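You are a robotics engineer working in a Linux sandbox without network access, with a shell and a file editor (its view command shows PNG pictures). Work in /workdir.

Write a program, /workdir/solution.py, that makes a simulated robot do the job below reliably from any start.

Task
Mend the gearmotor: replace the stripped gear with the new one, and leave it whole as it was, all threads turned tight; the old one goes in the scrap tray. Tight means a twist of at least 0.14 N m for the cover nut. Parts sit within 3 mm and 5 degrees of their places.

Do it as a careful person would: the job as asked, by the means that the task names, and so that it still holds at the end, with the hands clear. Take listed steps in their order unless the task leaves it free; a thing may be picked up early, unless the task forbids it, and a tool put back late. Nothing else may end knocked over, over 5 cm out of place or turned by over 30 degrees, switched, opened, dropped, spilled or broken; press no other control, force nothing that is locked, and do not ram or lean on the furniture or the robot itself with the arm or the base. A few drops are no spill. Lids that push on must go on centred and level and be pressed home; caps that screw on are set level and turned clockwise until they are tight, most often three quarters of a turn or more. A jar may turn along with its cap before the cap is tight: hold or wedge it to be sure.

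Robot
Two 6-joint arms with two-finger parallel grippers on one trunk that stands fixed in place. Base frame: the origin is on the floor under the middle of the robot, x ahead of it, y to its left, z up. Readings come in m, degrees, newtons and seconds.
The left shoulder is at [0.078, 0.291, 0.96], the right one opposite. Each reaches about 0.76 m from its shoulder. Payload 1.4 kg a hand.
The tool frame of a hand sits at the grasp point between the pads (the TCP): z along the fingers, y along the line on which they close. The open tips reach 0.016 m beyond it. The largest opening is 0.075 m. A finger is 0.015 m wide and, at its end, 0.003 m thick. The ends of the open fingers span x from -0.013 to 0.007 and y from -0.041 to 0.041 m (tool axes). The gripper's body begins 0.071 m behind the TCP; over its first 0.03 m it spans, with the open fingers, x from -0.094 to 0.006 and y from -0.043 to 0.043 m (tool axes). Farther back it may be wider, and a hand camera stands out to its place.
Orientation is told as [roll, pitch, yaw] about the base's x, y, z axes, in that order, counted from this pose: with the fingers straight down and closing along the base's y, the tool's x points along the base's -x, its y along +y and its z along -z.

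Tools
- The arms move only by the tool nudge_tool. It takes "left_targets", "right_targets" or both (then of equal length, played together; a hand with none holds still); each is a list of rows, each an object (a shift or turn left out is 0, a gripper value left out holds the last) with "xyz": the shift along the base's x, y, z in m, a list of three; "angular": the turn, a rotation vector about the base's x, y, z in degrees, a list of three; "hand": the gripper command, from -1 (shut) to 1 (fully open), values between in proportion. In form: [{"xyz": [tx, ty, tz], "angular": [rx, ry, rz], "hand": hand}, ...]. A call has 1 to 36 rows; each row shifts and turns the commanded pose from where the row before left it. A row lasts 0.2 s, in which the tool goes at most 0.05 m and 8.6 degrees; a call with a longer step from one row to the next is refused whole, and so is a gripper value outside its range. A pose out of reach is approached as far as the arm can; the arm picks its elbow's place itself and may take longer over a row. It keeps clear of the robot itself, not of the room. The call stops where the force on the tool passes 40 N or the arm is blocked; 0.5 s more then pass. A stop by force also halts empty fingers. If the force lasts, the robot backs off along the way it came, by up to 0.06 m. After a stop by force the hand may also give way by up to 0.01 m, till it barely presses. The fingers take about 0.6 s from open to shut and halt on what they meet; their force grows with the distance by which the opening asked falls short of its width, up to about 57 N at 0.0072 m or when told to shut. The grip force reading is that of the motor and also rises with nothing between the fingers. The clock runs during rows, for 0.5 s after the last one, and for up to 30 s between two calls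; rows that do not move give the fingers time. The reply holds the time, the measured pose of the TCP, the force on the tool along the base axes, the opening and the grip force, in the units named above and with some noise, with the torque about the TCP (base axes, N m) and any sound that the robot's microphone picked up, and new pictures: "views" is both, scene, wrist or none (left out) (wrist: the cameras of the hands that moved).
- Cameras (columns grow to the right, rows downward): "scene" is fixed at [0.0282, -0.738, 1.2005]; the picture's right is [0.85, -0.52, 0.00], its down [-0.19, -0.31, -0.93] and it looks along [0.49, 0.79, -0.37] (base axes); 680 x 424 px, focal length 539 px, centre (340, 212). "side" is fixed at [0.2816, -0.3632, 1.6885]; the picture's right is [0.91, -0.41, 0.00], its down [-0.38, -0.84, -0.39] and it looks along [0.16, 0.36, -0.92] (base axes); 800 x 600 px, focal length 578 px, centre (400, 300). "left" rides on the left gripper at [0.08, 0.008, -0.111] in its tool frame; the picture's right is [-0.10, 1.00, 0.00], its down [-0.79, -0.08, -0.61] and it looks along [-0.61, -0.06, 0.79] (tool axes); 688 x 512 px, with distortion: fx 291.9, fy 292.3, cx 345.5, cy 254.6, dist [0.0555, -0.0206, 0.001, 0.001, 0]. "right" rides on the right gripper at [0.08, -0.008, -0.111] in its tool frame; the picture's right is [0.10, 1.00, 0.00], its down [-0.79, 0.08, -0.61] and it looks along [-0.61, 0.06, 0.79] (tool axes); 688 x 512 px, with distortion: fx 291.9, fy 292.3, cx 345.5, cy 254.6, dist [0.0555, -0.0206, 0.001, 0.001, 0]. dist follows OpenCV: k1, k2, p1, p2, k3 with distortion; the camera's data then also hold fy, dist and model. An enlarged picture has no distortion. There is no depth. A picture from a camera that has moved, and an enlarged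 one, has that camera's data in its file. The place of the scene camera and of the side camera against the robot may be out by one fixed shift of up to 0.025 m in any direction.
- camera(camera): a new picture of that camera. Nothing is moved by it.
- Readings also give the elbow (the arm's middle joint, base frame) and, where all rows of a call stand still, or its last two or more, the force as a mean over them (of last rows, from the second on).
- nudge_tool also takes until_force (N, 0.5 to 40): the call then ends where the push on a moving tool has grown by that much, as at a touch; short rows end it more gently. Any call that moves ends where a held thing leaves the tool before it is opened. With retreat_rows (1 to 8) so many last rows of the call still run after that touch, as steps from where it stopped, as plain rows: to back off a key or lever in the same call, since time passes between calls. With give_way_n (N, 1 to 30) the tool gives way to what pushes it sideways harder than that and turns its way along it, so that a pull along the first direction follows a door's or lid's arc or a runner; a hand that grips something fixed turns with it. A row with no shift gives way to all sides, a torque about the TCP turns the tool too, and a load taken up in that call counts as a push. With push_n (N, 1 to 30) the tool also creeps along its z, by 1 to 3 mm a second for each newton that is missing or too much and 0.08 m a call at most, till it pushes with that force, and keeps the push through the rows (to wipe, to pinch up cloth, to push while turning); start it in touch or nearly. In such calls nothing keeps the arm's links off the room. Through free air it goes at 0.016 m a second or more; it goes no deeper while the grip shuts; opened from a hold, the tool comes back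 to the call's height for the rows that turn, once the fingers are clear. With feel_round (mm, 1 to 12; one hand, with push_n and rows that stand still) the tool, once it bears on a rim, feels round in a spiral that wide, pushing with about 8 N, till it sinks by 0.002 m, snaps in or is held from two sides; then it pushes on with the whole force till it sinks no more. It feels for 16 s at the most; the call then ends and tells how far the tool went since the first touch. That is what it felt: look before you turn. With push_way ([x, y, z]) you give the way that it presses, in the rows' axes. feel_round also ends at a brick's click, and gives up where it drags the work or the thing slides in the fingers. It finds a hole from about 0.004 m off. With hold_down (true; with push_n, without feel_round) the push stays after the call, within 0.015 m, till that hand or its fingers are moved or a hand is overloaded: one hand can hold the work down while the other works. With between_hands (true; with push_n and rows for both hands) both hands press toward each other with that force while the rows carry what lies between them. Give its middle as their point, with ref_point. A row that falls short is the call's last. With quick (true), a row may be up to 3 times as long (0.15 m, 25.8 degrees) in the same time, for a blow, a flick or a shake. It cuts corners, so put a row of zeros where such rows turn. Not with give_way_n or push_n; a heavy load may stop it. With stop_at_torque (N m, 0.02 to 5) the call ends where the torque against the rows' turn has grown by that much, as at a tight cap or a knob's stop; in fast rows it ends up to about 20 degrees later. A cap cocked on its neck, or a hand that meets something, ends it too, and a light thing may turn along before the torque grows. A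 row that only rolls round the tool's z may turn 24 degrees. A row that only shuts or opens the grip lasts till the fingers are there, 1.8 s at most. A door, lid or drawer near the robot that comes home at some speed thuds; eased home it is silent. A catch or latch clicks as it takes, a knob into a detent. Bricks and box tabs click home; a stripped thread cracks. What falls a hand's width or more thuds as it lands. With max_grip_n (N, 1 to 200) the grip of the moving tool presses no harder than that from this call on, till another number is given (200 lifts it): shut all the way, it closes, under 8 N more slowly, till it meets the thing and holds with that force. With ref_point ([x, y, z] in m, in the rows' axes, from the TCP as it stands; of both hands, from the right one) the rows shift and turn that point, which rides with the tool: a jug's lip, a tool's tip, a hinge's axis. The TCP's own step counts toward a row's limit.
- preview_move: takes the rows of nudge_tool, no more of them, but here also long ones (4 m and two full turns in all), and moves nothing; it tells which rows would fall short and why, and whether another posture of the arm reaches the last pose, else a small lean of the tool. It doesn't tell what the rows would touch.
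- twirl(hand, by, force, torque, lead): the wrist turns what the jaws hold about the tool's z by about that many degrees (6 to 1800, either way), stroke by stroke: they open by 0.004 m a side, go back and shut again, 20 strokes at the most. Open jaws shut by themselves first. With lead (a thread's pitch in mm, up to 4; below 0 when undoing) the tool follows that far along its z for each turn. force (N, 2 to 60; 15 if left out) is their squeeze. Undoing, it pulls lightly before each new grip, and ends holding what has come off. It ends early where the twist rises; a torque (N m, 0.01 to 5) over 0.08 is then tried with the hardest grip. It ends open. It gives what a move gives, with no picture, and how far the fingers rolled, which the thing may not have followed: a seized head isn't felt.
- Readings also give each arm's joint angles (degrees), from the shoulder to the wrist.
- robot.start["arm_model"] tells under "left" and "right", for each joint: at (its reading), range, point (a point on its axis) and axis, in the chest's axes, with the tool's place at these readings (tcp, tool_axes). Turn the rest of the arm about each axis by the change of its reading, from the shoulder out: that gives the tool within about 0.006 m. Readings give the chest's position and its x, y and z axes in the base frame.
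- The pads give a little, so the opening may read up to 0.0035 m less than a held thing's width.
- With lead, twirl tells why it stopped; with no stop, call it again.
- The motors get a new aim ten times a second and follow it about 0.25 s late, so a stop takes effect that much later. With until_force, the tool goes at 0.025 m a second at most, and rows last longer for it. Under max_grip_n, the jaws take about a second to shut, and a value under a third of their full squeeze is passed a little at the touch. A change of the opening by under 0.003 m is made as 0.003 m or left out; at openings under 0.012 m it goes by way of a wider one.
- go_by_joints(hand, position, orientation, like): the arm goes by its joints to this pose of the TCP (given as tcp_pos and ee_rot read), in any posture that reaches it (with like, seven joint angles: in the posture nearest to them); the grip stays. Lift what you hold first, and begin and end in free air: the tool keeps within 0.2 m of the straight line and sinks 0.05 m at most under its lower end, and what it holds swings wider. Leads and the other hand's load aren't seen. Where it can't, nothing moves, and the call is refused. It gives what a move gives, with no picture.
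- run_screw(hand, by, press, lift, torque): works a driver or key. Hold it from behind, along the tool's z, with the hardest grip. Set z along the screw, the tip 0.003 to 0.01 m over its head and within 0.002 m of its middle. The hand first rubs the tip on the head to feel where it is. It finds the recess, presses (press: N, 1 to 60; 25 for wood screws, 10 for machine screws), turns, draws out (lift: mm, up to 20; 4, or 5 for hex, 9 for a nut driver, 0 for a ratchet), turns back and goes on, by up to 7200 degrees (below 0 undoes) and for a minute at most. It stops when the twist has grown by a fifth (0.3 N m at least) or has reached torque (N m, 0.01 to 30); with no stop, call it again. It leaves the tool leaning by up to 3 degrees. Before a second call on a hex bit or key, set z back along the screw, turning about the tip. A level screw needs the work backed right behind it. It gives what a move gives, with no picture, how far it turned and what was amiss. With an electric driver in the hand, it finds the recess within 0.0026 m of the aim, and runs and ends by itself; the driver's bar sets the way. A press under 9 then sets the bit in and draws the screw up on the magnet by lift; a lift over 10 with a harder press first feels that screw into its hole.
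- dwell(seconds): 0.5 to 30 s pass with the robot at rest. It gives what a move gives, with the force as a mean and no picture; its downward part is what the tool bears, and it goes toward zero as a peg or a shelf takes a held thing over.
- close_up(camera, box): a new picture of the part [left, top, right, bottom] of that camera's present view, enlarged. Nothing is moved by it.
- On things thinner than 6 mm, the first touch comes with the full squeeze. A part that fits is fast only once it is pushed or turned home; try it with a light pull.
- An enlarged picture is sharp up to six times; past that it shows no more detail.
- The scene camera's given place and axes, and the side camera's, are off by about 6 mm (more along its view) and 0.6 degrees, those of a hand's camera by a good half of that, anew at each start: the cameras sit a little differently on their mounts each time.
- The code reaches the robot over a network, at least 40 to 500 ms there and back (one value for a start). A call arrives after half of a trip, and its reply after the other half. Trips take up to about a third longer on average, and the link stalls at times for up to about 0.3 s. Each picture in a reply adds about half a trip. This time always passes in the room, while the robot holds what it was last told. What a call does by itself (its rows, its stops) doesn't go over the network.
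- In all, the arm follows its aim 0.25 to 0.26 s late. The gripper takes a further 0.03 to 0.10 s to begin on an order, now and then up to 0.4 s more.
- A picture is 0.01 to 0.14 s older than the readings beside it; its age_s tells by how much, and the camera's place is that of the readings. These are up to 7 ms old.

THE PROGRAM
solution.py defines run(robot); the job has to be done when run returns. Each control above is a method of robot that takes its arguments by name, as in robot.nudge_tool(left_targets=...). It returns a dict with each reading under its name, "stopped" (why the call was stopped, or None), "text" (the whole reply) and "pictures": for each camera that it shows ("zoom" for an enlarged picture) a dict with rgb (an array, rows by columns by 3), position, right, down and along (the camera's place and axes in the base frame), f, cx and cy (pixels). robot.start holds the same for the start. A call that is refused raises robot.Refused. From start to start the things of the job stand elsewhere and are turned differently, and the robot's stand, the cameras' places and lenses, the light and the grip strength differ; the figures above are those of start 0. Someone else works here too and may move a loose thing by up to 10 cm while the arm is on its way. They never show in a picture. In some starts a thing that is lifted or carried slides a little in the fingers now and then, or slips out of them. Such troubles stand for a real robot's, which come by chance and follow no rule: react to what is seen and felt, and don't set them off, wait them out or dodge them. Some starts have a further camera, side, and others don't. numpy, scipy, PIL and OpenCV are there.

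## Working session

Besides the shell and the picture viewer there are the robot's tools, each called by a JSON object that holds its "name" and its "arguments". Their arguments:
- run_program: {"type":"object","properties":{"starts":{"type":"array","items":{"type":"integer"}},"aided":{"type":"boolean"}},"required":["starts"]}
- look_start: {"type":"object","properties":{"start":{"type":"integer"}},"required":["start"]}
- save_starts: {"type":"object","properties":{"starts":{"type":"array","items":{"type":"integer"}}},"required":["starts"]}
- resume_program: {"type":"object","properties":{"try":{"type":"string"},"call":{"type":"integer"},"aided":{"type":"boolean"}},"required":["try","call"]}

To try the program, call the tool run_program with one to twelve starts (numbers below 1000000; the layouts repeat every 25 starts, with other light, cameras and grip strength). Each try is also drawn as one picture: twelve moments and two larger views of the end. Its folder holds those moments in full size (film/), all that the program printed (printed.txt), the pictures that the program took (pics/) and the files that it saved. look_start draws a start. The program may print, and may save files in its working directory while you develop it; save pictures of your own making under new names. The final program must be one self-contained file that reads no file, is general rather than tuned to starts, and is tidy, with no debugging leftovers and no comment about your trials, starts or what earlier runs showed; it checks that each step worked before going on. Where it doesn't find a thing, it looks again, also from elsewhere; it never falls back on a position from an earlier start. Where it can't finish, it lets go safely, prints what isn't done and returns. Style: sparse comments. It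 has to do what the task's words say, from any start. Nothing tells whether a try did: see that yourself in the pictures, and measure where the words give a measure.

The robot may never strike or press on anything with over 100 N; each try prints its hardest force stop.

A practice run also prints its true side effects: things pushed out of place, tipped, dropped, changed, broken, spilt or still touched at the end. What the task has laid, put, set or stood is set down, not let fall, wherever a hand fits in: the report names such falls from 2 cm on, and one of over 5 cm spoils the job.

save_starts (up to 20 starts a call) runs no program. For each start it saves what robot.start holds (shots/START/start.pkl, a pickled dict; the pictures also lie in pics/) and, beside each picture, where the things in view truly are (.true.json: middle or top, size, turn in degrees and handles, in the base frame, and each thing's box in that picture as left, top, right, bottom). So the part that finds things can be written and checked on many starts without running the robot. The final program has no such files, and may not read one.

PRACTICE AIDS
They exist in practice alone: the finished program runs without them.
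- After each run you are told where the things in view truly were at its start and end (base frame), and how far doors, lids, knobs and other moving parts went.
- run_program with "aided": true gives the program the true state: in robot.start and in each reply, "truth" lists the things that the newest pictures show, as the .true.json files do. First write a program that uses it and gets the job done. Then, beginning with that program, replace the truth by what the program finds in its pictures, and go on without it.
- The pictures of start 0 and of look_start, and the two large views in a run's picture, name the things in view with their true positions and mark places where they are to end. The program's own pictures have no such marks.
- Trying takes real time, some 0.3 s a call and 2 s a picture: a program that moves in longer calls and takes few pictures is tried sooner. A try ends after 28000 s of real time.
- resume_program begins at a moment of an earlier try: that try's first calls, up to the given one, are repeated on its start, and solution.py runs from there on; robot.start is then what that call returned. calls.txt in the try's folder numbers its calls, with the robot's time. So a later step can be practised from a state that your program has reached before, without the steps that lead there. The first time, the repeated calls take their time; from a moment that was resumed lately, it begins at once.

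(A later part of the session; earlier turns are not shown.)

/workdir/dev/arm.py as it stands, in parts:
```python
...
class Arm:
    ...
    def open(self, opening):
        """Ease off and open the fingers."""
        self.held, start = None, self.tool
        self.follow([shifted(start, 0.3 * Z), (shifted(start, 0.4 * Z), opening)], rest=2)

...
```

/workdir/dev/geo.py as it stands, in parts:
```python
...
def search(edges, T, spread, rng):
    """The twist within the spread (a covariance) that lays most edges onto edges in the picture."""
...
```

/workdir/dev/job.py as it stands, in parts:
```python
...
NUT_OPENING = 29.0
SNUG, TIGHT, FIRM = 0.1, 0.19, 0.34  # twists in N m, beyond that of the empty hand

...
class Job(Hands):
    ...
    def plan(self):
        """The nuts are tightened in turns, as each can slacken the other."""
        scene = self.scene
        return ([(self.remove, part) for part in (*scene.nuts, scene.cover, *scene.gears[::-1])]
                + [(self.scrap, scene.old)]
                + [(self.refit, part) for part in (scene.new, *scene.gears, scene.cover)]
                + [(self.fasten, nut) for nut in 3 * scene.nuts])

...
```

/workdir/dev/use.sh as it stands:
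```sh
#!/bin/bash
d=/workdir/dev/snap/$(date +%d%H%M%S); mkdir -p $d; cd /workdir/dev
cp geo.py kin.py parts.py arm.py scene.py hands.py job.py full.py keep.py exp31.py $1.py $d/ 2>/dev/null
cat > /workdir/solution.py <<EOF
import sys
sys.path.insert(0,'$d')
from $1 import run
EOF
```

```bash
cd /workdir; sed -n '/def run_down/,/# The steps/p' dev/job.py; for s in 300 303 315; do echo == $s; awk '/^== fasten/{n++} n>=4' runs/048_start$s/printed.txt | grep -E '^== fasten|nip |stroke' | cut -c1-170 | head -50; done
```

```text
    def run_down(self, arm, nut, hold, low, high):
        """Turn a started nut down, stroke by stroke, till it is tight."""
        resists = nut.rise <= 0
        for _ in range(int(4000 / (high - low))):
            twist = self.nip(arm, nut, hold, low, high) if resists or nut.rise <= -0.5 else 0.0
            if twist > TIGHT:
                arm.open(NUT_OPENING)
                arm.go(shifted(arm.tool, 25 * Z))
                return self.check_seat(arm, nut)
            if twist < SNUG:
                self.regrip(arm, nut, hold, high)
                steps = self.arc(arm, nut, hold, low, nut.rise - 0.5, THREAD, 18 if nut.rise > 1.5 else 12)
                try:
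                    arm.follow(steps, quick=True, rest=0, stop_at_torque=SNUG)
                    nut.rise, resists = max(nut.rise - THREAD * (high - low) / 360, -0.5), arm.torque[2] > 0.15
                except Trouble:
                    resists = True
                self.st(arm, f'rise {nut.rise:.2f} {resists}')  # dev
        raise Trouble(f'the {nut.name} would not come tight')

    def nip(self, arm, nut, hold, low, high):
        """Turn the nut on in small steps, till it is firm, the fingers slip on it, or it proves loose.
        Returns the highest twist that it took."""
        def creep(heading):
            arm.follow([self.at_nut(nut, hold, heading + left, nut.rise) for left in (2.5, 0)], rest=2)
            return arm.torque[2]

        hold = hold @ pose(-4 * hold[2, 0] * X)  # leaning fingers have to reach well past the stud, or they work off
        begin = min(high, (low + high) / 2 + 45)
        arm.open(NUT_OPENING)
        arm.follow(self.arc(arm, nut, hold, begin, nut.rise), quick=True, rest=0)
        idle = np.mean([creep(begin - step) for step in (5, 10, 15)])
        arm.follow([0.0], rest=0)
        self.confirm(arm, nut)
        width, twists, peaks = arm.width, [0.0], [0.0]
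        for heading in np.arange(begin - 20, low - 1, -5):
            try:
                twists.append(creep(heading) - idle)
            except Trouble:
                print('   nip ended by a stop')  # dev
                break
            peaks.append(max(peaks[-1], np.mean(twists[-2:])))
            self.st(arm, f'   nip {heading:.0f} idle {idle:.2f} twist {twists[-1]:.2f}')  # dev
            slipped = sum(peak > SNUG for peak in peaks) > 8 or arm.width < width - 0.9
            if peaks[-1] > FIRM or slipped or len(peaks) > 4 and peaks[-1] < SNUG / 2:
                break
        return peaks[-1]

    # The steps. Each can be begun again from wherever its part has got to.
== 300
== fasten second nut at 1263.3
   stroke right 30 -37 108
 1300.5 r    nip 61 idle 0.03 twist 0.11 [ 95.97  -0.83 104.48] w 18.6 F [0.8 0.5 0.5] T [-0.06 -0.01  0.14] 
 1302.2 r    nip 56 idle 0.03 twist 0.10 [ 95.76   0.02 104.48] w 18.3 F [1.3 0.8 0.9] T [-0.06 -0.08  0.13] 
 1303.8 r    nip 51 idle 0.03 twist 0.25 [ 95.53   0.47 104.55] w 18.3 F [ 0.6 -0.9 -0.6] T [-0.01 -0.01  0.28] 
 1305.4 r    nip 46 idle 0.03 twist 0.29 [ 95.35   0.83 104.53] w 18.3 F [1.  0.4 0. ] T [-0.09 -0.03  0.32] 
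 1307.1 r    nip 41 idle 0.03 twist 0.31 [ 95.71   0.94 104.68] w 18.3 F [ 1.1 -0.3 -0.1] T [-0.05 -0.06  0.34] 
 1308.7 r    nip 36 idle 0.03 twist 0.34 [ 95.91   1.35 104.36] w 18.6 F [ 0.8 -0.1  0.9] T [-0.12 -0.02  0.37] 
 1310.3 r    nip 31 idle 0.03 twist 0.25 [ 96.18   1.67 104.6 ] w 18.8 F [ 1.1 -0.4  0.2] T [-0.09 -0.09  0.28] 
 1312.0 r    nip 26 idle 0.03 twist 0.17 [ 96.76   1.26 104.15] w 18.8 F [ 0.2 -1.2 -0.4] T [ 0.01 -0.01  0.2 ] 
 1313.6 r    nip 21 idle 0.03 twist 0.14 [ 97.05   1.45 104.19] w 18.5 F [-0.9 -2.1 -0.6] T [ 0.07 -0.06  0.17] 
 1315.3 r    nip 16 idle 0.03 twist 0.15 [ 97.02   1.85 104.47] w 18.3 F [-0.7 -1.7 -0.6] T [-0.13 -0.12  0.18] 
== fasten first nut at 1319.6
   stroke left 10 -125 95
 1354.0 l    nip 10 idle -0.01 twist 0.20 [-97.02   2.07 104.21] w 18.8 F [-0.7 -0.8  0. ] T [0.12 0.02 0.19] 
 1355.6 l    nip 5 idle -0.01 twist 0.18 [-96.83   2.83 104.11] w 18.5 F [-2.  -0.3  0.6] T [0.11 0.1  0.17] 
 1357.2 l    nip -0 idle -0.01 twist 0.23 [-96.53   3.34 104.18] w 18.3 F [ 0.4 -1.1  0. ] T [-0.06  0.05  0.22] 
 1358.9 l    nip -5 idle -0.01 twist 0.37 [-95.79   3.52 104.18] w 18.3 F [ 1.1 -1.   0.4] T [ 0.21 -0.04  0.36] 
 1360.5 l    nip -10 idle -0.01 twist 0.42 [-95.68   3.59 104.41] w 18.3 F [ 1.5 -1.6 -0.7] T [0.01 0.11 0.41] 
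== fasten second nut at 1364.7
   stroke right 30 -37 108
 1401.7 r    nip 61 idle 0.01 twist 0.08 [ 95.97  -0.05 103.85] w 18.8 F [ 0.3 -0.7  0.4] T [-0.02 -0.17  0.09] 
 1403.3 r    nip 56 idle 0.01 twist 0.10 [ 96.08   0.13 103.45] w 18.8 F [ 0.9  0.6 -0.2] T [-0.05 -0.1   0.11] 
 1404.9 r    nip 51 idle 0.01 twist 0.15 [ 96.4    0.44 103.53] w 18.8 F [1.  0.6 0. ] T [-0.02 -0.1   0.16] 
 1406.5 r    nip 46 idle 0.01 twist 0.19 [ 96.25   0.39 103.75] w 18.8 F [ 0.2 -0.1  0.6] T [-0.07  0.03  0.2 ] 
 1408.1 r    nip 41 idle 0.01 twist 0.14 [ 96.65   0.69 103.43] w 18.8 F [ 0.2  1.3 -0.6] T [-0.08 -0.12  0.15] 
 1409.7 r    nip 36 idle 0.01 twist 0.18 [ 96.59   0.73 103.42] w 18.8 F [1.1 0.7 1. ] T [-0.07 -0.03  0.19] 
 1411.3 r    nip 31 idle 0.01 twist 0.20 [ 96.93   1.05 103.47] w 18.8 F [ 0.4  0.4 -0.5] T [ 0.03 -0.05  0.21] 
 1413.0 r    nip 26 idle 0.01 twist 0.22 [ 96.81   0.76 103.18] w 18.8 F [ 0.6 -1.3  0. ] T [ 0.01 -0.04  0.23] 
 1414.5 r    nip 21 idle 0.01 twist 0.18 [ 97.15   1.07 103.44] w 18.8 F [-0.5  0.3 -0.3] T [-0.1  -0.01  0.19] 
 1416.2 r    nip 16 idle 0.01 twist 0.21 [ 97.29   1.64 103.57] w 18.8 F [-0.3 -0.8 -0.4] T [-0.01 -0.02  0.22] 
 1417.8 r    nip 11 idle 0.01 twist 0.15 [ 97.39   2.58 103.27] w 18.5 F [ 0.3 -0.4  0.1] T [-0.06 -0.04  0.16] 
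   stroke left 10 -125 95
   stroke right 30 -37 108
== 303
== fasten second nut at 1154.5
   stroke left 30 -95 40
 1181.3 l    nip -3 idle 0.02 twist 0.05 [ 97.7    1.36 104.94] w 18.6 F [ 0.9 -0.8  0.4] T [-0.01  0.    0.07] 
 1182.8 l    nip -8 idle 0.02 twist 0.09 [ 97.96   1.32 104.94] w 18.6 F [ 0.3 -1.4  0.7] T [-0.06  0.01  0.11] 
 1184.2 l    nip -13 idle 0.02 twist 0.12 [ 98.14   1.13 104.63] w 18.6 F [ 0.4 -1.  -0.3] T [-0.07 -0.01  0.14] 
 1185.7 l    nip -18 idle 0.02 twist 0.13 [ 98.43   1.16 104.67] w 18.6 F [-0.4 -1.5  1.7] T [-0.08  0.03  0.15] 
 1187.2 l    nip -23 idle 0.02 twist 0.14 [ 98.48   1.3  104.55] w 18.9 F [ 1.5 -1.4 -0.1] T [-0.08  0.07  0.16] 
 1188.6 l    nip -28 idle 0.02 twist 0.20 [ 98.82   1.11 104.43] w 18.9 F [ 0.  -0.3  1.1] T [-0.03  0.    0.22] 
 1190.0 l    nip -33 idle 0.02 twist 0.24 [ 99.24   1.99 104.63] w 18.9 F [-3.2 -0.3 -0.2] T [ 0.23 -0.05  0.26] 
 1191.5 l    nip -38 idle 0.02 twist 0.13 [ 99.98   2.28 104.51] w 18.6 F [-0.8 -0.3 -0.5] T [ 0.07 -0.02  0.15] 
 1193.0 l    nip -43 idle 0.02 twist 0.08 [100.79   2.69 104.65] w 18.3 F [ 0.4 -0.9  0.4] T [-0.02  0.06  0.1 ] 
 1194.4 l    nip -48 idle 0.02 twist 0.22 [101.23   2.52 104.74] w 18.3 F [-0.4 -1.1  1. ] T [ 0.02 -0.01  0.24] 
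 1195.9 l    nip -53 idle 0.02 twist 0.36 [101.02   2.16 104.85] w 18.3 F [-2.  -1.3  0.7] T [0.1  0.11 0.38] 
== fasten first nut at 1199.7
   stroke left 10 -118 102
 1226.7 l    nip 17 idle -0.01 twist 0.18 [-97.93   2.75 103.2 ] w 18.6 F [ 1.  -0.8  0.8] T [0.06 0.08 0.17] 
 1228.1 l    nip 12 idle -0.01 twist 0.14 [-97.63   3.4  102.87] w 18.6 F [ 0.9 -1.2  0.9] T [0.16 0.11 0.13] 
 1229.6 l    nip 7 idle -0.01 twist 0.22 [-97.44   3.82 102.93] w 18.3 F [ 0.4 -1.2  0. ] T [0.06 0.06 0.21] 
 1231.0 l    nip 2 idle -0.01 twist 0.36 [-96.86   3.83 103.13] w 18.3 F [ 2.3 -1.3 -0.6] T [0.02 0.08 0.35] 
 1232.5 l    nip -3 idle -0.01 twist 0.41 [-96.81   4.31 103.31] w 18.6 F [-0.8 -1.2 -1.7] T [0.26 0.01 0.4 ] 
== fasten second nut at 1236.2
   stroke left 30 -95 40
 1262.7 l    nip -3 idle 0.00 twist 0.32 [ 97.89   1.01 104.86] w 18.9 F [-0.4 -1.3  0.3] T [0.14 0.02 0.32] 
 1264.1 l    nip -8 idle 0.00 twist 0.14 [ 98.12   1.37 104.85] w 18.9 F [-0.2 -1.3  0.9] T [-0.05 -0.05  0.14] 
 1265.6 l    nip -13 idle 0.00 twist 0.11 [ 98.41   1.79 105.13] w 18.6 F [ 0.2 -0.9  0. ] T [0.1  0.   0.11] 
 1267.1 l    nip -18 idle 0.00 twist 0.17 [ 98.75   1.83 105.2 ] w 18.3 F [ 0.7 -0.2  0.5] T [0.15 0.04 0.17] 
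 1268.5 l    nip -23 idle 0.00 twist 0.27 [ 99.22   1.89 105.15] w 18.3 F [-0.9 -1.1 -0.9] T [-0.03  0.14  0.27] 
 1270.0 l    nip -28 idle 0.00 twist 0.31 [ 99.28   1.97 105.02] w 18.6 F [ 0.6 -1.4  0.8] T [-0.1   0.1   0.31] 
 1271.4 l    nip -33 idle 0.00 twist 0.25 [ 99.61   2.01 105.18] w 18.6 F [ 0.3 -0.5 -0.9] T [0.04 0.05 0.25] 
 1272.9 l    nip -38 idle 0.00 twist 0.21 [100.26   2.26 105.3 ] w 18.6 F [-0.1 -1.5 -0.4] T [ 0.02 -0.03  0.21] 
 1274.4 l    nip -43 idle 0.00 twist 0.16 [100.69   2.26 105.35] w 18.6 F [-0.7  0.2  1. ] T [-0.06 -0.03  0.16] 
   stroke left 10 -118 102
   stroke left 30 -95 40
== 315
== fasten second nut at 1215.5
   stroke left 40 -101 29
 1242.4 l    nip -11 idle 0.02 twist 0.13 [ 97.42   2.7  105.04] w 18.7 F [ 0.4 -0.6  0.9] T [-0.11  0.01  0.15] 
 1243.8 l    nip -16 idle 0.02 twist 0.03 [ 97.77   2.88 105.13] w 18.5 F [0.8 0.4 1. ] T [-0.23 -0.04  0.05] 
 1245.2 l    nip -21 idle 0.02 twist 0.17 [ 98.33   3.06 105.21] w 18.2 F [0.4 0.  0.8] T [-0.13  0.03  0.19] 
 1246.5 l    nip -26 idle 0.02 twist 0.32 [ 98.56   3.46 105.07] w 18.4 F [-0.6 -0.3  0.3] T [-0.17  0.09  0.34] 
 1247.9 l    nip -31 idle 0.02 twist 0.30 [ 98.98   3.64 105.16] w 18.5 F [0.3 0.1 2. ] T [-0.2   0.14  0.32] 
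 1249.3 l    nip -36 idle 0.02 twist 0.24 [ 99.46   3.68 105.47] w 18.7 F [ 2.5 -1.9  0.1] T [-0.11  0.11  0.26] 
 1250.7 l    nip -41 idle 0.02 twist 0.20 [ 99.37   3.41 104.71] w 18.7 F [-0.6  0.  -0.1] T [-0.11  0.05  0.22] 
 1252.0 l    nip -46 idle 0.02 twist 0.09 [ 99.43   2.51 104.64] w 18.6 F [-1.   0.5  0.3] T [-0.1   0.09  0.11] 
 1253.4 l    nip -51 idle 0.02 twist 0.15 [ 99.56   2.23 104.59] w 18.4 F [-1.   1.5  0.2] T [-0.02  0.    0.17] 
 1254.8 l    nip -56 idle 0.02 twist 0.26 [ 99.09   1.63 104.64] w 18.2 F [-1.5  0.  -0.7] T [-0.1  -0.06  0.28] 
 1256.2 l    nip -61 idle 0.02 twist 0.27 [ 98.86   1.07 104.42] w 18.5 F [-0.5  0.   0.2] T [-0.05  0.26  0.29] 
== fasten first nut at 1259.7
   stroke left 10 -130 95
 1283.0 l    nip 7 idle 0.01 twist 0.14 [-95.86   3.29 103.38] w 18.6 F [-0.1 -0.5  0.5] T [-0.04 -0.02  0.15] 
 1284.4 l    nip 2 idle 0.01 twist 0.13 [-95.92   3.72 103.57] w 18.4 F [ 1.  -0.6  0. ] T [0.15 0.14 0.14] 
 1285.8 l    nip -3 idle 0.01 twist 0.24 [-95.95   3.68 103.46] w 18.2 F [-1.2 -0.6  0. ] T [0.21 0.03 0.25] 
 1287.2 l    nip -8 idle 0.01 twist 0.39 [-94.56   3.55 103.76] w 18.4 F [ 2.3 -1.2  2.3] T [-0.05  0.12  0.4 ] 
 1288.5 l    nip -13 idle 0.01 twist 0.40 [-94.93   3.43 103.56] w 18.5 F [ 1.1 -0.9  0. ] T [0.06 0.03 0.41] 
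== fasten second nut at 1292.1
   stroke left 40 -101 29
 1319.2 l    nip -11 idle 0.02 twist 0.12 [ 97.21   3.06 104.78] w 18.7 F [ 0.2 -0.6 -0.1] T [0.01 0.   0.14] 
 1320.5 l    nip -16 idle 0.02 twist 0.19 [ 97.7    2.74 104.91] w 18.7 F [-0.8  0.   0.5] T [-0.04 -0.02  0.21] 
 1321.9 l    nip -21 idle 0.02 twist 0.05 [ 98.14   3.28 105.38] w 18.6 F [ 3.5 -1.   0.7] T [-0.04  0.07  0.07] 
 1323.3 l    nip -26 idle 0.02 twist 0.08 [ 98.53   3.79 105.2 ] w 18.2 F [ 1.1 -0.5  0. ] T [-0.13 -0.04  0.1 ] 
 1324.7 l    nip -31 idle 0.02 twist 0.20 [ 99.42   3.49 104.88] w 18.2 F [1.2 0.  2. ] T [-0.1   0.09  0.22] 
 1326.0 l    nip -36 idle 0.02 twist 0.29 [ 99.31   3.64 104.59] w 18.5 F [-0.8 -1.1  0.6] T [-0.03  0.12  0.31] 
 1327.4 l    nip -41 idle 0.02 twist 0.27 [ 99.38   3.28 104.91] w 18.6 F [-0.2  0.  -0.7] T [-0.11  0.04  0.29] 
 1328.8 l    nip -46 idle 0.02 twist 0.19 [ 99.12   2.34 104.68] w 18.7 F [ 0.8 -0.4 -0.8] T [-0.08  0.05  0.21] 
 1330.2 l    nip -51 idle 0.02 twist 0.13 [ 98.96   1.38 104.54] w 18.6 F [-1.   0.4 -0.2] T [-0.18  0.08  0.15] 
 1331.5 l    nip -56 idle 0.02 twist 0.06 [ 99.15   1.47 104.65] w 18.4 F [-0.5  0.8 -0.3] T [-0.16  0.15  0.08] 
   stroke left 10 -125 95
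   stroke left 40 -101 29
```

```bash
cd /workdir; cat dev/exp33.py; echo ----; cat dev/exp32.py; echo ----; head -c 1500 runs/050_start336/calls.txt; echo ...; tail -75 runs/050_start336/calls.txt | cut -c1-200; nproc; free -g; df -h /workdir | tail -1
```

```text
from exp31 import *
class Logged(Job):
    def shot(self,*a): pass
    def check_seat(self,arm,part):
        Job.check_seat(self,arm,part)
        if part in self.scene.nuts: print('RES left',part.name,'at',true_nut(self,arm,part))
    def circle(self,arm,nut,*a):
        r=Job.circle(self,arm,nut,*a)
        if nut.seated: print('RES met',nut.name,'at',true_nut(self,arm,nut))
        return r
def run(robot):
    robot=Counted(robot); h=Logged(robot)
    try:
        h.prepare()
        for k,step in enumerate(h.plan()):
            dump(h,f'state{k}.pkl'); print(f'STEP {k} call {robot.n}',flush=True)
            h.insist(*step)
        print('RES done')
        for nut in h.scene.nuts: turn(h,nut,1,45)
        print('DONE')
    except Exception: traceback.print_exc(file=__import__('sys').stdout)
    try: h.withdraw()
    except Exception: traceback.print_exc(file=__import__('sys').stdout)
    print('\n'*3+'.'*1500)
----
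from exp31 import *
def run(robot):
    try:
        h=begin(robot); sc=h.scene; a,b=sc.nuts
        for nut in 3*sc.nuts: h.insist(h.fasten,nut)
        print('RES after second pass',a.tight,b.tight)
        for _ in range(10): h.robot.dwell(seconds=30)
        print('RES waited 300 s')
        turn(h,a,-1,70,0.22)
        arm,hold=h.best(b,sc.motor@b.home)
        low,high=h.circle(arm,b,hold,25,(1,0)); arm.place(h.at_nut(b,hold,low,0))
        for _ in range(2):
            h.regrip(arm,b,hold,low); arm.follow(h.arc(arm,b,hold,high,b.rise,THREAD),quick=True,rest=0); b.rise+=THREAD*(high-low)/360
        arm.open(NUT_OPENING); arm.go(shifted(arm.tool,25*Z)); b.tight=False
        print('RES second undone')
        turn(h,a,-1,70,0.22)
        h.insist(h.fasten,b)
        print('RES second done again')
        turn(h,a,-1,70,0.22)
        turn(h,b,-1,110,0.9)
        print('DONE')
    except Exception: traceback.print_exc(file=__import__('sys').stdout)
    print('\n'*3+'.'*1500)
----
1 1.1 s nudge_tool
2 3.6 s nudge_tool
3 4.5 s nudge_tool
4 7.6 s nudge_tool
5 10.4 s nudge_tool
6 11.2 s nudge_tool
7 11.2 s camera
8 11.4 s close_up
9 13.3 s nudge_tool
10 14.1 s nudge_tool
11 14.2 s camera
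12 14.3 s close_up
13 16.4 s nudge_tool
14 17.2 s nudge_tool
15 17.3 s camera
16 17.5 s close_up
17 19.5 s nudge_tool
18 20.3 s nudge_tool
19 20.4 s camera
20 20.6 s close_up
21 22.5 s nudge_tool
22 23.3 s nudge_tool
23 23.4 s camera
24 23.6 s close_up
25 27.6 s nudge_tool
26 28.5 s nudge_tool
27 28.5 s camera
28 28.7 s close_up
29 30.7 s nudge_tool
30 31.5 s nudge_tool
31 31.6 s camera
32 31.8 s close_up
33 33.9 s nudge_tool
34 34.7 s nudge_tool
35 35.5 s nudge_tool
36 35.6 s camera
37 35.8 s close_up
38 37.8 s nudge_tool
39 38.6 s nudge_tool
40 38.7 s camera
41 38.9 s close_up
42 40.8 s nudge_tool
43 41.6 s nudge_tool
44 41.7 s camera
45 41.8 s close_up
46 48.7 s nudge_tool
47 49.5 s nudge_tool
48 49.6 s camera
49 55.2 s nudge_tool
50 56.0 s nudge_tool
51 56.0 s camera
52 70.8 s nudge_tool
53 71.6 s nudge_tool
54 71.7 s camera
55 74.2 s nudge_tool
56 75.0 s nudge_tool
57 75.1 s camera
58 78.9 s nudge_tool
59 79.7 s nudge_tool
60 79.8 s camera
61 82.1 s nudge_tool
62 83.7 s nudge_tool
63 85.3 s nudge_tool
64 88.7 s nudge_tool
65 93.0 s nudge_tool
66 96.4 s nudge_tool
67 100.6 s nudge_tool
68 104.0 s nudge_tool
69 108.5 s nudge_tool
70 111.9 s nudge_tool
71 116.3 s nudge_tool
72 119.7 s nudge_tool
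73 124.1 s nudge_tool
74 127.5 s nudge_tool
75 131.9 s nudge_tool
76 135.5 ...
792 1451.3 s nudge_tool
793 1452.7 s nudge_tool
794 1454.1 s nudge_tool
795 1455.5 s nudge_tool
796 1457.1 s nudge_tool
797 1458.5 s nudge_tool
798 1459.9 s nudge_tool
799 1461.2 s nudge_tool
800 1462.6 s nudge_tool
801 1464.1 s nudge_tool
802 1465.5 s nudge_tool
803 1466.3 s nudge_tool
804 1466.4 s camera
805 1466.5 s close_up
806 1469.7 s nudge_tool
807 1470.5 s nudge_tool
808 1470.6 s camera
809 1473.0 s nudge_tool
810 1473.8 s nudge_tool
811 1473.9 s camera
812 1477.8 s nudge_tool
813 1478.5 s nudge_tool
814 1478.6 s camera
815 1480.6 s nudge_tool
816 1482.0 s nudge_tool
817 1483.4 s nudge_tool
818 1484.8 s nudge_tool
819 1486.2 s nudge_tool
820 1487.6 s nudge_tool
821 1488.6 s nudge_tool
822 1490.0 s nudge_tool
823 1491.4 s nudge_tool
824 1492.8 s nudge_tool
825 1494.4 s nudge_tool
826 1495.8 s nudge_tool
827 1497.2 s nudge_tool
828 1498.6 s nudge_tool
829 1500.0 s nudge_tool
830 1500.8 s nudge_tool
831 1500.9 s camera
832 1501.1 s close_up
833 1504.0 s nudge_tool
834 1504.8 s nudge_tool
835 1504.9 s camera
836 1507.1 s nudge_tool
837 1507.9 s nudge_tool
838 1508.0 s camera
839 1511.2 s nudge_tool
840 1512.0 s nudge_tool
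841 1512.0 s camera
842 1514.3 s nudge_tool
843 1515.7 s nudge_tool
844 1516.9 s nudge_tool
845 1518.3 s nudge_tool
846 1519.7 s nudge_tool
847 1521.1 s nudge_tool
848 1522.1 s nudge_tool
849 1523.5 s nudge_tool
850 1524.9 s nudge_tool
851 1526.3 s nudge_tool
852 1527.7 s nudge_tool
853 1529.1 s nudge_tool
854 1530.5 s nudge_tool
855 1531.9 s nudge_tool
856 1533.3 s nudge_tool
857 1534.7 s nudge_tool
858 1536.1 s nudge_tool
859 1537.5 s nudge_tool
860 1538.9 s nudge_tool
861 1540.3 s nudge_tool
862 1541.1 s nudge_tool
863 1541.2 s camera
864 1541.4 s close_up
865 1543.0 s nudge_tool
866 1546.2 s nudge_tool
2
               total        used        free      shared  buff/cache   available
Mem:               3           0           3           0           0           3
Swap:              0           0           0
/dev/vda        252G   12G   70G  14% /
```

```bash
cd /workdir; cat > dev/t_rule.py <<'EOF'
import sys,re,numpy as np
for d in sys.argv[1:]:
    passes=[];last=None;name=None
    for l in open(d+'/printed.txt'):
        if l.startswith('== fasten'): name=l.split()[2][0]; last=None
        if l.startswith('RES done'): break
        m=re.search(r'nip (\S+) idle (\S+) twist (\S+).* w (\S+)',l)
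        if m:
            if last is None or float(m[1])>=last: passes.append((name,[],[]))
            last=float(m[1]); passes[-1][1].append(float(m[3])); passes[-1][2].append(float(m[4]))
    out=[]
    for name,t,w in passes:
        t=np.r_[0,t]; peaks=np.maximum.accumulate((t[1:]+t[:-1])/2)
        past=int((peaks>0.25).sum())
        out.append(f'{name}{len(peaks)}:{peaks[-1]:.2f}'+('F' if peaks[-1]>0.34 else f'/{past}'))
    print(d[-3:],' '.join(out))
EOF
python dev/t_rule.py runs/048_* runs/047_* 2>/dev/null
```

```text
300 f6:0.34/2 s9:0.25/0 f4:0.34F s10:0.33/7 f5:0.40F s11:0.21/0
301 f7:0.35F s9:0.37F f4:0.34F s5:0.43F f5:0.44F s6:0.43F
303 f10:0.37F s10:0.29/5 f5:0.38F s11:0.29/1 f5:0.39F s9:0.29/4
308 f12:0.30/5 s4:0.35F f5:0.35F s11:0.30/7 f6:0.34F s9:0.33/5
309 f10:0.35F s9:0.35F f10:0.31/6 s10:0.33/7 f6:0.35F s5:0.34/2
311 f10:0.32/6 s11:0.30/4 f9:0.32/8 s10:0.28/8 f4:0.36F s12:0.34F
314 f10:0.34/4 s10:0.32/3 f10:0.34/8 s11:0.32/8 f5:0.35F s11:0.30/7
315 f7:0.38F s10:0.26/1 f4:0.36F s11:0.31/7 f5:0.40F s10:0.28/4
316 f11:0.29/7 s10:0.31/8 f9:0.28/2 s10:0.33/8 f10:0.28/8 s11:0.25/0
317 
319 f7:0.36F s10:0.24/0 f4:0.36F s6:0.38F f5:0.40F s9:0.30/4
323 f8:0.38F s10:0.41F f10:0.33/8 s11:0.28/7 f6:0.35F s9:0.31/5
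275 
277 
278 
283 
286 
289 
290 
291 
292 
293 
294 
298 
```

```bash
cd /workdir; sed -n '/def sight/,/def hidden/p' dev/scene.py; cat dev/t_flip.py | head -60; grep -l "turn_over\|fallen" dev/exp*.py; for f in $(grep -l "turn_over\|fallen" dev/exp*.py | tail -2); do echo "--- $f"; cat $f; done; sed -n '/def insist/,/def plan/p' dev/job.py; sed -n '/def st(/,/^$/p' dev/hands.py
```

```text
    def sight(self, arm, views, part, guess, spread):
        """Fit a part to views near a guess. Returns how well its edges bear it out (0..1), and its pose."""
        eye, others = arm.eye(views[0]), self.around(arm, views[0], part)
        spread = np.diag(np.array(spread, float) * [1, 1, 1, 1, 1, 1 if part.radius > 50 else 0.001]) ** 2
        T, _, met, _ = track(views, part.solids, inv(eye) @ guess, spread, lambda T: others)
        # The part's size in the picture tells its distance only to about a hundredth.
        ray = eye[:3, :3] @ T[:3, 3]
        doubt = ((0.02 if part.radius > 50 else 0.012) * ray[2]) ** 2
        T = shifted(eye @ T, ray / ray[2] * (guess - eye @ T)[2, 3] * doubt / (doubt + spread[2, 2]))
        print('   sight', part.name, 'met', round(met, 2), 'd', untwist(inv(guess) @ T))  # dev
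        return met, T

    def tinted(self, arm, view, part, T):
        """Whether the view has the part's colour where the part would show."""
        T = inv(arm.eye(view)) @ T
        outline = view.project(apply(T, part.points))
        pixels = np.linspace(np.maximum(outline.min(0), 0), np.minimum(outline.max(0), view.size - 1), 40).T
        pixels = np.dstack(np.meshgrid(*pixels)).reshape(-1, 2)
        depth, stuff = cast([(part.solids, T)], np.zeros(3), view.rays(pixels))
        shows = (stuff == part.stuff) & (depth < cast(self.around(arm, view, part), np.zeros(3), view.rays(pixels))[0])
        print('   colour', round(view.sample(pixels[None], view.likeness(part.stuff))[0, shows].sum() / max(shows.sum(), 30), 2))  # dev
        return view.sample(pixels[None], view.likeness(part.stuff))[0, shows].sum() > 0.4 * max(shows.sum(), 30)

    def recognise(self, arm, views, part, guess, spread, unsure):
        """Like sight, but if unsure, try the other ways in which the part might lie."""
        def credit(fit, bias):
            """Nothing sinks into the bench. An overturned nut also has an upright one's edges, so it wins a tie."""
            sunk = max(0.0, BENCH - 1 - apply(fit[1], part.points)[:, 2].min())
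            return fit[0] - 0.03 * sunk + (0.06 if part in self.nuts and fit[1][2, 2] < -0.9 else bias), *fit

        mark, T = fit = self.sight(arm, views, part, guess, spread)
        if unsure and (part.dropped or 0.2 < mark < 0.8):
            level = max(BENCH, apply(guess, part.points)[:, 2].min())
            lyings = part.lyings(np.r_[apply(T if mark > 0.2 else guess, part.core)[:2], level])
            others = [credit(self.sight(arm, views, part, lying, (3, 3, 3, 9, 9, 0)), -0.06) for lying in lyings]
            _, mark, T = max([credit(fit, 0.0), *others], key=rank)
        return mark, T

    def hidden(self, part, T, eye):
from t_lean import *
import re,sys
def study(s,name,G=None,label=''):
    sc,P,a=setup(s); p=P[name]; G=p.T if G is None else G; views=s['views'][::-1] if s['views'][0] is not s['views'][1] else s['views'][:1]
    p.dropped=True; out={}
    with contextlib.redirect_stdout(io.StringIO()):
        m,T=sc.sight(a,views,p,G,(4,4,3,5,5,5)); out['g']=(m,T)
        foot=np.r_[apply(T if m>0.2 else G,p.core)[:2],BENCH]
        for L in [pose(foot)]+list(p.lyings(foot)):
            k=round(angle_between(L[:3,2],Z)); f=sc.sight(a,views,p,L,(3,3,3,9,9,0)); out[k]=max(out.get(k,(0,T)),f,key=rank)
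    print(label,name,' | '.join(f'{k}: {m:.2f} t{angle_between(T[:3,2],Z):.0f} z{apply(T,p.points)[:,2].min()-BENCH:.1f}' for k,(m,T) in out.items()))
if __name__=='__main__':
    S=shots('031_start121')
    for i in (3,4,5): study(S[i],'first nut',S[4]['parts']['first nut'][1],f'flipped {i}')
    S=shots('030_start14')
    for i in (47,48): study(S[i],'first nut',None,f'flipped {i} '+S[i]['tag'])
    for r in ('031_start100','031_start112'):
        S=shots(r)
        for i,s in enumerate(S):
            if s['tag'].startswith('over') and not s['parts'][s['tag'][5:]][0] and 'cover' not in s['tag']: study(s,s['tag'][5:],None,f'upright {i}')
    def insist(self, step, part):
        print(f'== {step.__name__} {part.name} at {self.busy and self.busy.reply["time"]}')  # dev
        for attempt in range(12):
            try:
                if attempt:
                    self.recover(part)
                if not part.fallen or self.scrapped(part):
                    return step(part)
                self.turn_over(part)
            except Trouble as trouble:
                print(f'Trouble: {trouble}.')
        raise Lost(f'the {part.name} could not be dealt with')

    def plan(self):
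    def st(self, arm, tag):  # dev
        P = apply(inv(self.scene.motor), arm.tips if arm.held is None else arm.load[:3, 3]) if self.scene.motor is not None else ''  # dev
        print(f'{arm.reply["time"]:7.1f}', arm.side[0], tag, P, 'w', round(arm.width, 1), 'F', arm.force, 'T', arm.torque, arm.reply.get('sound') or '')  # dev
```

```bash
cd /workdir; cp dev/job.py dev/old/job_v12.py; python - <<'EOF'
p='dev/job.py'; s=open(p).read()
def rep(a,b):
    global s
    assert s.count(a)==1,a
    s=s.replace(a,b)
rep("SNUG, TIGHT, FIRM = 0.1, 0.19, 0.34","SNUG, TIGHT, HARD, FIRM = 0.1, 0.19, 0.24, 0.34")
rep("for heading in np.arange(begin - 20, low - 1, -5):","for heading in np.arange(begin - 20, low - 1, -5)[:18]:")
rep("slipped = sum(peak > SNUG for peak in peaks) > 8 or","slipped = sum(peak > HARD for peak in peaks) > 5 or")
rep("for nut in 3 * scene.nuts]","for nut in 4 * scene.nuts]")
open(p,'w').write(s)
EOF
diff dev/old/job_v12.py dev/job.py; bash dev/use.sh exp33; cat solution.py
```

```text
5c5
< SNUG, TIGHT, FIRM = 0.1, 0.19, 0.34  # twists in N m, beyond that of the empty hand
---
> SNUG, TIGHT, HARD, FIRM = 0.1, 0.19, 0.24, 0.34  # twists in N m, beyond that of the empty hand
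197c197
<         for heading in np.arange(begin - 20, low - 1, -5):
---
>         for heading in np.arange(begin - 20, low - 1, -5)[:18]:
205c205
<             slipped = sum(peak > SNUG for peak in peaks) > 8 or arm.width < width - 0.9
---
>             slipped = sum(peak > HARD for peak in peaks) > 5 or arm.width < width - 0.9
341c341
<                 + [(self.fasten, nut) for nut in 3 * scene.nuts])
---
>                 + [(self.fasten, nut) for nut in 4 * scene.nuts])
import sys
sys.path.insert(0,'/workdir/dev/snap/29122609')
from exp33 import run
```

{"name": "run_program", "arguments": {"starts": [350,353,361,364,365,366,367,369,373,352,356,371], "aided": true}}

```text
start 350: the program ran to its end; ended at 1791 s after 896 calls; force stops 0; side effects: none; picture: runs/055_start350/film.png
truly, at the start (base frame, m): new gear middle [0.375, -0.094, 0.747], turned 123.0 degrees; black gear middle [0.51, 0.111, 0.807], turned -90.0 degrees; blue gear middle [0.51, 0.085, 0.814], turned -90.0 degrees; gold gear middle [0.51, 0.058, 0.821], turned -90.0 degrees; output gear middle [0.51, 0.029, 0.839], turned -90.0 degrees; gear cover plate middle [0.51, 0.08, 0.841], turned -90.0 degrees; cover nut middle [0.51, 0.178, 0.845], turned -90.0 degrees; cover nut middle [0.51, -0.018, 0.845], turned -90.0 degrees; stripped gear middle [0.51, 0.137, 0.8], turned -90.0 degrees; scrap tray top [0.51, -0.3, 0.744], turned -90.0 degrees; scrap tray middle [0.51, -0.3, 0.757], turned -90.0 degrees
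truly, at the end (base frame, m): new gear middle [0.51, 0.137, 0.8], turned 63.0 degrees; black gear middle [0.51, 0.111, 0.807], turned -87.0 degrees; blue gear middle [0.51, 0.085, 0.814], turned 137.0 degrees; gold gear middle [0.51, 0.057, 0.821], turned -84.0 degrees; output gear middle [0.51, 0.029, 0.839], turned -90.0 degrees; gear cover plate middle [0.509, 0.08, 0.841], turned -90.0 degrees; cover nut middle [0.51, 0.178, 0.845], turned -37.0 degrees; cover nut middle [0.51, -0.018, 0.845], turned -32.0 degrees; stripped gear middle [0.509, -0.298, 0.751], turned -25.0 degrees; scrap tray top [0.51, -0.3, 0.744], turned -90.0 degrees; scrap tray middle [0.51, -0.3, 0.757], turned -90.0 degrees
ft True  0.8 maha 1.9 dtool [ 0.53 -1.49  1.62] [-0.24 -0.26 -0.17] [ -14.   43.   65.   71.   99. -109.]
   fix left True  0.83 maha 1.0 dtool [1.63 0.45 0.97] [ 0.02 -0.41  0.14] [-16.  45.  63.  74.  80. 108.]
   stroke left 10 -125 95
RES met first nut at -50.0
RES first nut undo idle 0.01 start -50.0 -0.22@-50.0 -0.15@-49.0 -0.21@-49.0 -0.36@-46.0 -0.36@-42.0 -0.32@-37.0 end -37.0
   choose second nut l30:0.40 l40:0.40 r20:0.50 r30:0.60 r40:0.55
   fix right True  0.83 maha 4.4 dtool [-0.37 -0.84  0.41] [ 0.01  0.15 -0.28] [33. 37. 80. 28. 89.  2.]
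   fix right True  0.9 maha 1.8 dtool [-0.51  0.84 -0.53] [ 0.01 -0.07  0.27] [ 28.  58.  41.  70. 119. -74.]
   fix right True  0.77 maha 0.5 dtool [ 0.4   0.6  -0.73] [ 0.07 -0.07  0.02] [39. 58. 39. 71. 60. 79.]
   stroke right 30 -37 108
RES met second nut at -39.0
RES second nut undo idle -0.02 start -39.0 -0.18@-38.0 -0.27@-37.0 -0.32@-36.0 -0.31@-35.0 -0.21@-34.0 -0.15@-33.0 -0.06@-33.0 -0.15@-33.0 -0.24@-32.0 end -32.0
DONE



............................................................................................................................................................................................................................................................................................................................................................................................................................................................................................................................................................................................................................................................................................................................................................................................................................................................................................................................................................................................................................................................................................................................................................................................................................................................................................................................................................................................................................................................................................................................................................

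start 353: the program ran to its end; ended at 1462 s after 852 calls; force stops 0; side effects: none; picture: runs/055_start353/film.png
truly, at the start (base frame, m): new gear middle [0.382, 0.076, 0.747], turned 103.0 degrees; black gear middle [0.51, 0.161, 0.807], turned -90.0 degrees; blue gear middle [0.51, 0.135, 0.814], turned -90.0 degrees; gold gear middle [0.51, 0.108, 0.821], turned -90.0 degrees; output gear middle [0.51, 0.079, 0.839], turned -90.0 degrees; gear cover plate middle [0.51, 0.13, 0.841], turned -90.0 degrees; cover nut middle [0.51, 0.228, 0.845], turned -90.0 degrees; cover nut middle [0.51, 0.032, 0.845], turned -90.0 degrees; stripped gear middle [0.51, 0.187, 0.8], turned -90.0 degrees; scrap tray top [0.51, -0.25, 0.744], turned -90.0 degrees; scrap tray middle [0.51, -0.25, 0.757], turned -90.0 degrees
truly, at the end (base frame, m): new gear middle [0.51, 0.187, 0.8], turned 44.0 degrees; black gear middle [0.51, 0.161, 0.807], turned -88.0 degrees; blue gear middle [0.51, 0.135, 0.814], turned -28.0 degrees; gold gear middle [0.51, 0.108, 0.821], turned -86.0 degrees; output gear middle [0.51, 0.079, 0.839], turned -90.0 degrees; gear cover plate middle [0.51, 0.13, 0.841], turned -90.0 degrees; cover nut middle [0.51, 0.228, 0.845], turned -169.0 degrees; cover nut middle [0.51, 0.032, 0.845], turned -168.0 degrees; stripped gear middle [0.51, -0.254, 0.751], turned -45.0 degrees; scrap tray top [0.51, -0.25, 0.744], turned -90.0 degrees; scrap tray middle [0.51, -0.25, 0.757], turned -90.0 degrees
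.]
   fix left True  0.92 maha 2.6 dtool [ 1.17 -1.96  1.63] [-0.32 -0.39 -0.19] [  -8.   46.   60.   78.   99. -110.]
   fix left True  0.9 maha 2.1 dtool [1.97 1.35 1.09] [ 0.15 -0.48  0.2 ] [-10.  47.  60.  78.  80. 108.]
   stroke left 10 -118 102
RES met first nut at 178.0
RES first nut undo idle 0.01 start 178.0 -0.32@-179.0 -0.25@-174.0 -0.27@-169.0 end -169.0
   choose second nut l20:0.20 l30:0.55 l40:0.50 r30:-0.20 r40:0.10
   fix left True  0.89 maha 1.8 dtool [-0.11  1.79 -2.13] [0.31 0.2  0.16] [-30.  40.  76.  36.  89.   0.]
   fix left True  0.84 maha 10.2 dtool [-0.4   0.13 -0.05] [-0.34  0.37 -0.05] [-36.  57.  43.  70. 118. -68.]
   fix left True  0.87 maha 3.0 dtool [ 0.97  0.54 -1.6 ] [ 0.16 -0.17 -0.04] [-24.  57.  42.  71.  61.  67.]
   stroke left 30 -95 35
RES met second nut at -174.0
RES second nut undo idle -0.00 start -174.0 -0.25@-174.0 -0.29@-173.0 -0.16@-172.0 -0.09@-172.0 -0.19@-172.0 -0.36@-171.0 -0.30@-170.0 -0.32@-169.0 -0.25@-168.0 end -168.0
DONE



.........................................................................................................................................................................................................................................................................................................................................................................................................................................................................................................................................................................................................................................................................................................................................................................................................................................................................................................................................................................................................................................................................................................................................................................................................................................................................................................................................................................................................................................................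...................................................................................................

start 361: the program ran to its end; ended at 1103 s after 566 calls; force stops 0; side effects: rw cover is still touched; picture: runs/055_start361/film.png
truly, at the start (base frame, m): new gear middle [0.483, -0.089, 0.747], turned -26.0 degrees; black gear middle [0.51, 0.211, 0.807], turned -90.0 degrees; blue gear middle [0.51, 0.185, 0.814], turned -90.0 degrees; gold gear middle [0.51, 0.158, 0.821], turned -90.0 degrees; output gear middle [0.51, 0.129, 0.839], turned -90.0 degrees; gear cover plate middle [0.51, 0.18, 0.841], turned -90.0 degrees; cover nut middle [0.51, 0.278, 0.845], turned -90.0 degrees; cover nut middle [0.51, 0.082, 0.845], turned -90.0 degrees; stripped gear middle [0.51, 0.237, 0.8], turned -90.0 degrees; scrap tray top [0.51, -0.2, 0.744], turned -90.0 degrees; scrap tray middle [0.51, -0.2, 0.757], turned -90.0 degrees; leaflet middle [0.685, 0.168, 0.873], turned -97.0 degrees
truly, at the end (base frame, m): new gear middle [0.51, 0.237, 0.8], turned -86.0 degrees; black gear middle [0.51, 0.211, 0.807], turned -84.0 degrees; blue gear middle [0.51, 0.185, 0.814], turned -89.0 degrees; gold gear middle [0.51, 0.158, 0.821], turned -26.0 degrees; output gear middle [0.51, 0.129, 0.839], turned -94.0 degrees; gear cover plate middle [0.476, 0.579, 1.013], turned -119.0 degrees; cover nut middle [0.509, 0.359, 0.746], turned -164.0 degrees; cover nut middle [0.463, 0.011, 0.746], turned -16.0 degrees; stripped gear middle [0.509, -0.208, 0.751], turned -25.0 degrees; scrap tray top [0.51, -0.2, 0.744], turned -90.0 degrees; scrap tray middle [0.51, -0.2, 0.757], turned -90.0 degrees
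: there is no free place for the cover.
Trouble: there is no free place for the cover.
Trouble: there is no free place for the cover.
Trouble: there is no free place for the cover.
Traceback (most recent call last):
  File "/workdir/dev/snap/29122609/exp33.py", line 17, in run
    h.insist(*step)
    ~~~~~~~~^^^^^^^
  File "/workdir/dev/snap/29122609/job.py", line 333, in insist
    raise Lost(f'the {part.name} could not be dealt with')
arm.Lost: the cover could not be dealt with
Traceback (most recent call last):
  File "/workdir/dev/snap/29122609/exp33.py", line 22, in run
    try: h.withdraw()
         ~~~~~~~~~~^^
  File "/workdir/dev/snap/29122609/job.py", line 355, in withdraw
    self.put_aside(arm, [(arm, arm.hold)], arm.load[:3, 3])
    ~~~~~~~~~~~~~~^^^^^^^^^^^^^^^^^^^^^^^^^^^^^^^^^^^^^^^^^
  File "/workdir/dev/snap/29122609/hands.py", line 397, in put_aside
    raise Trouble(f'there is no free place for the {part.name}')
arm.Trouble: there is no free place for the cover



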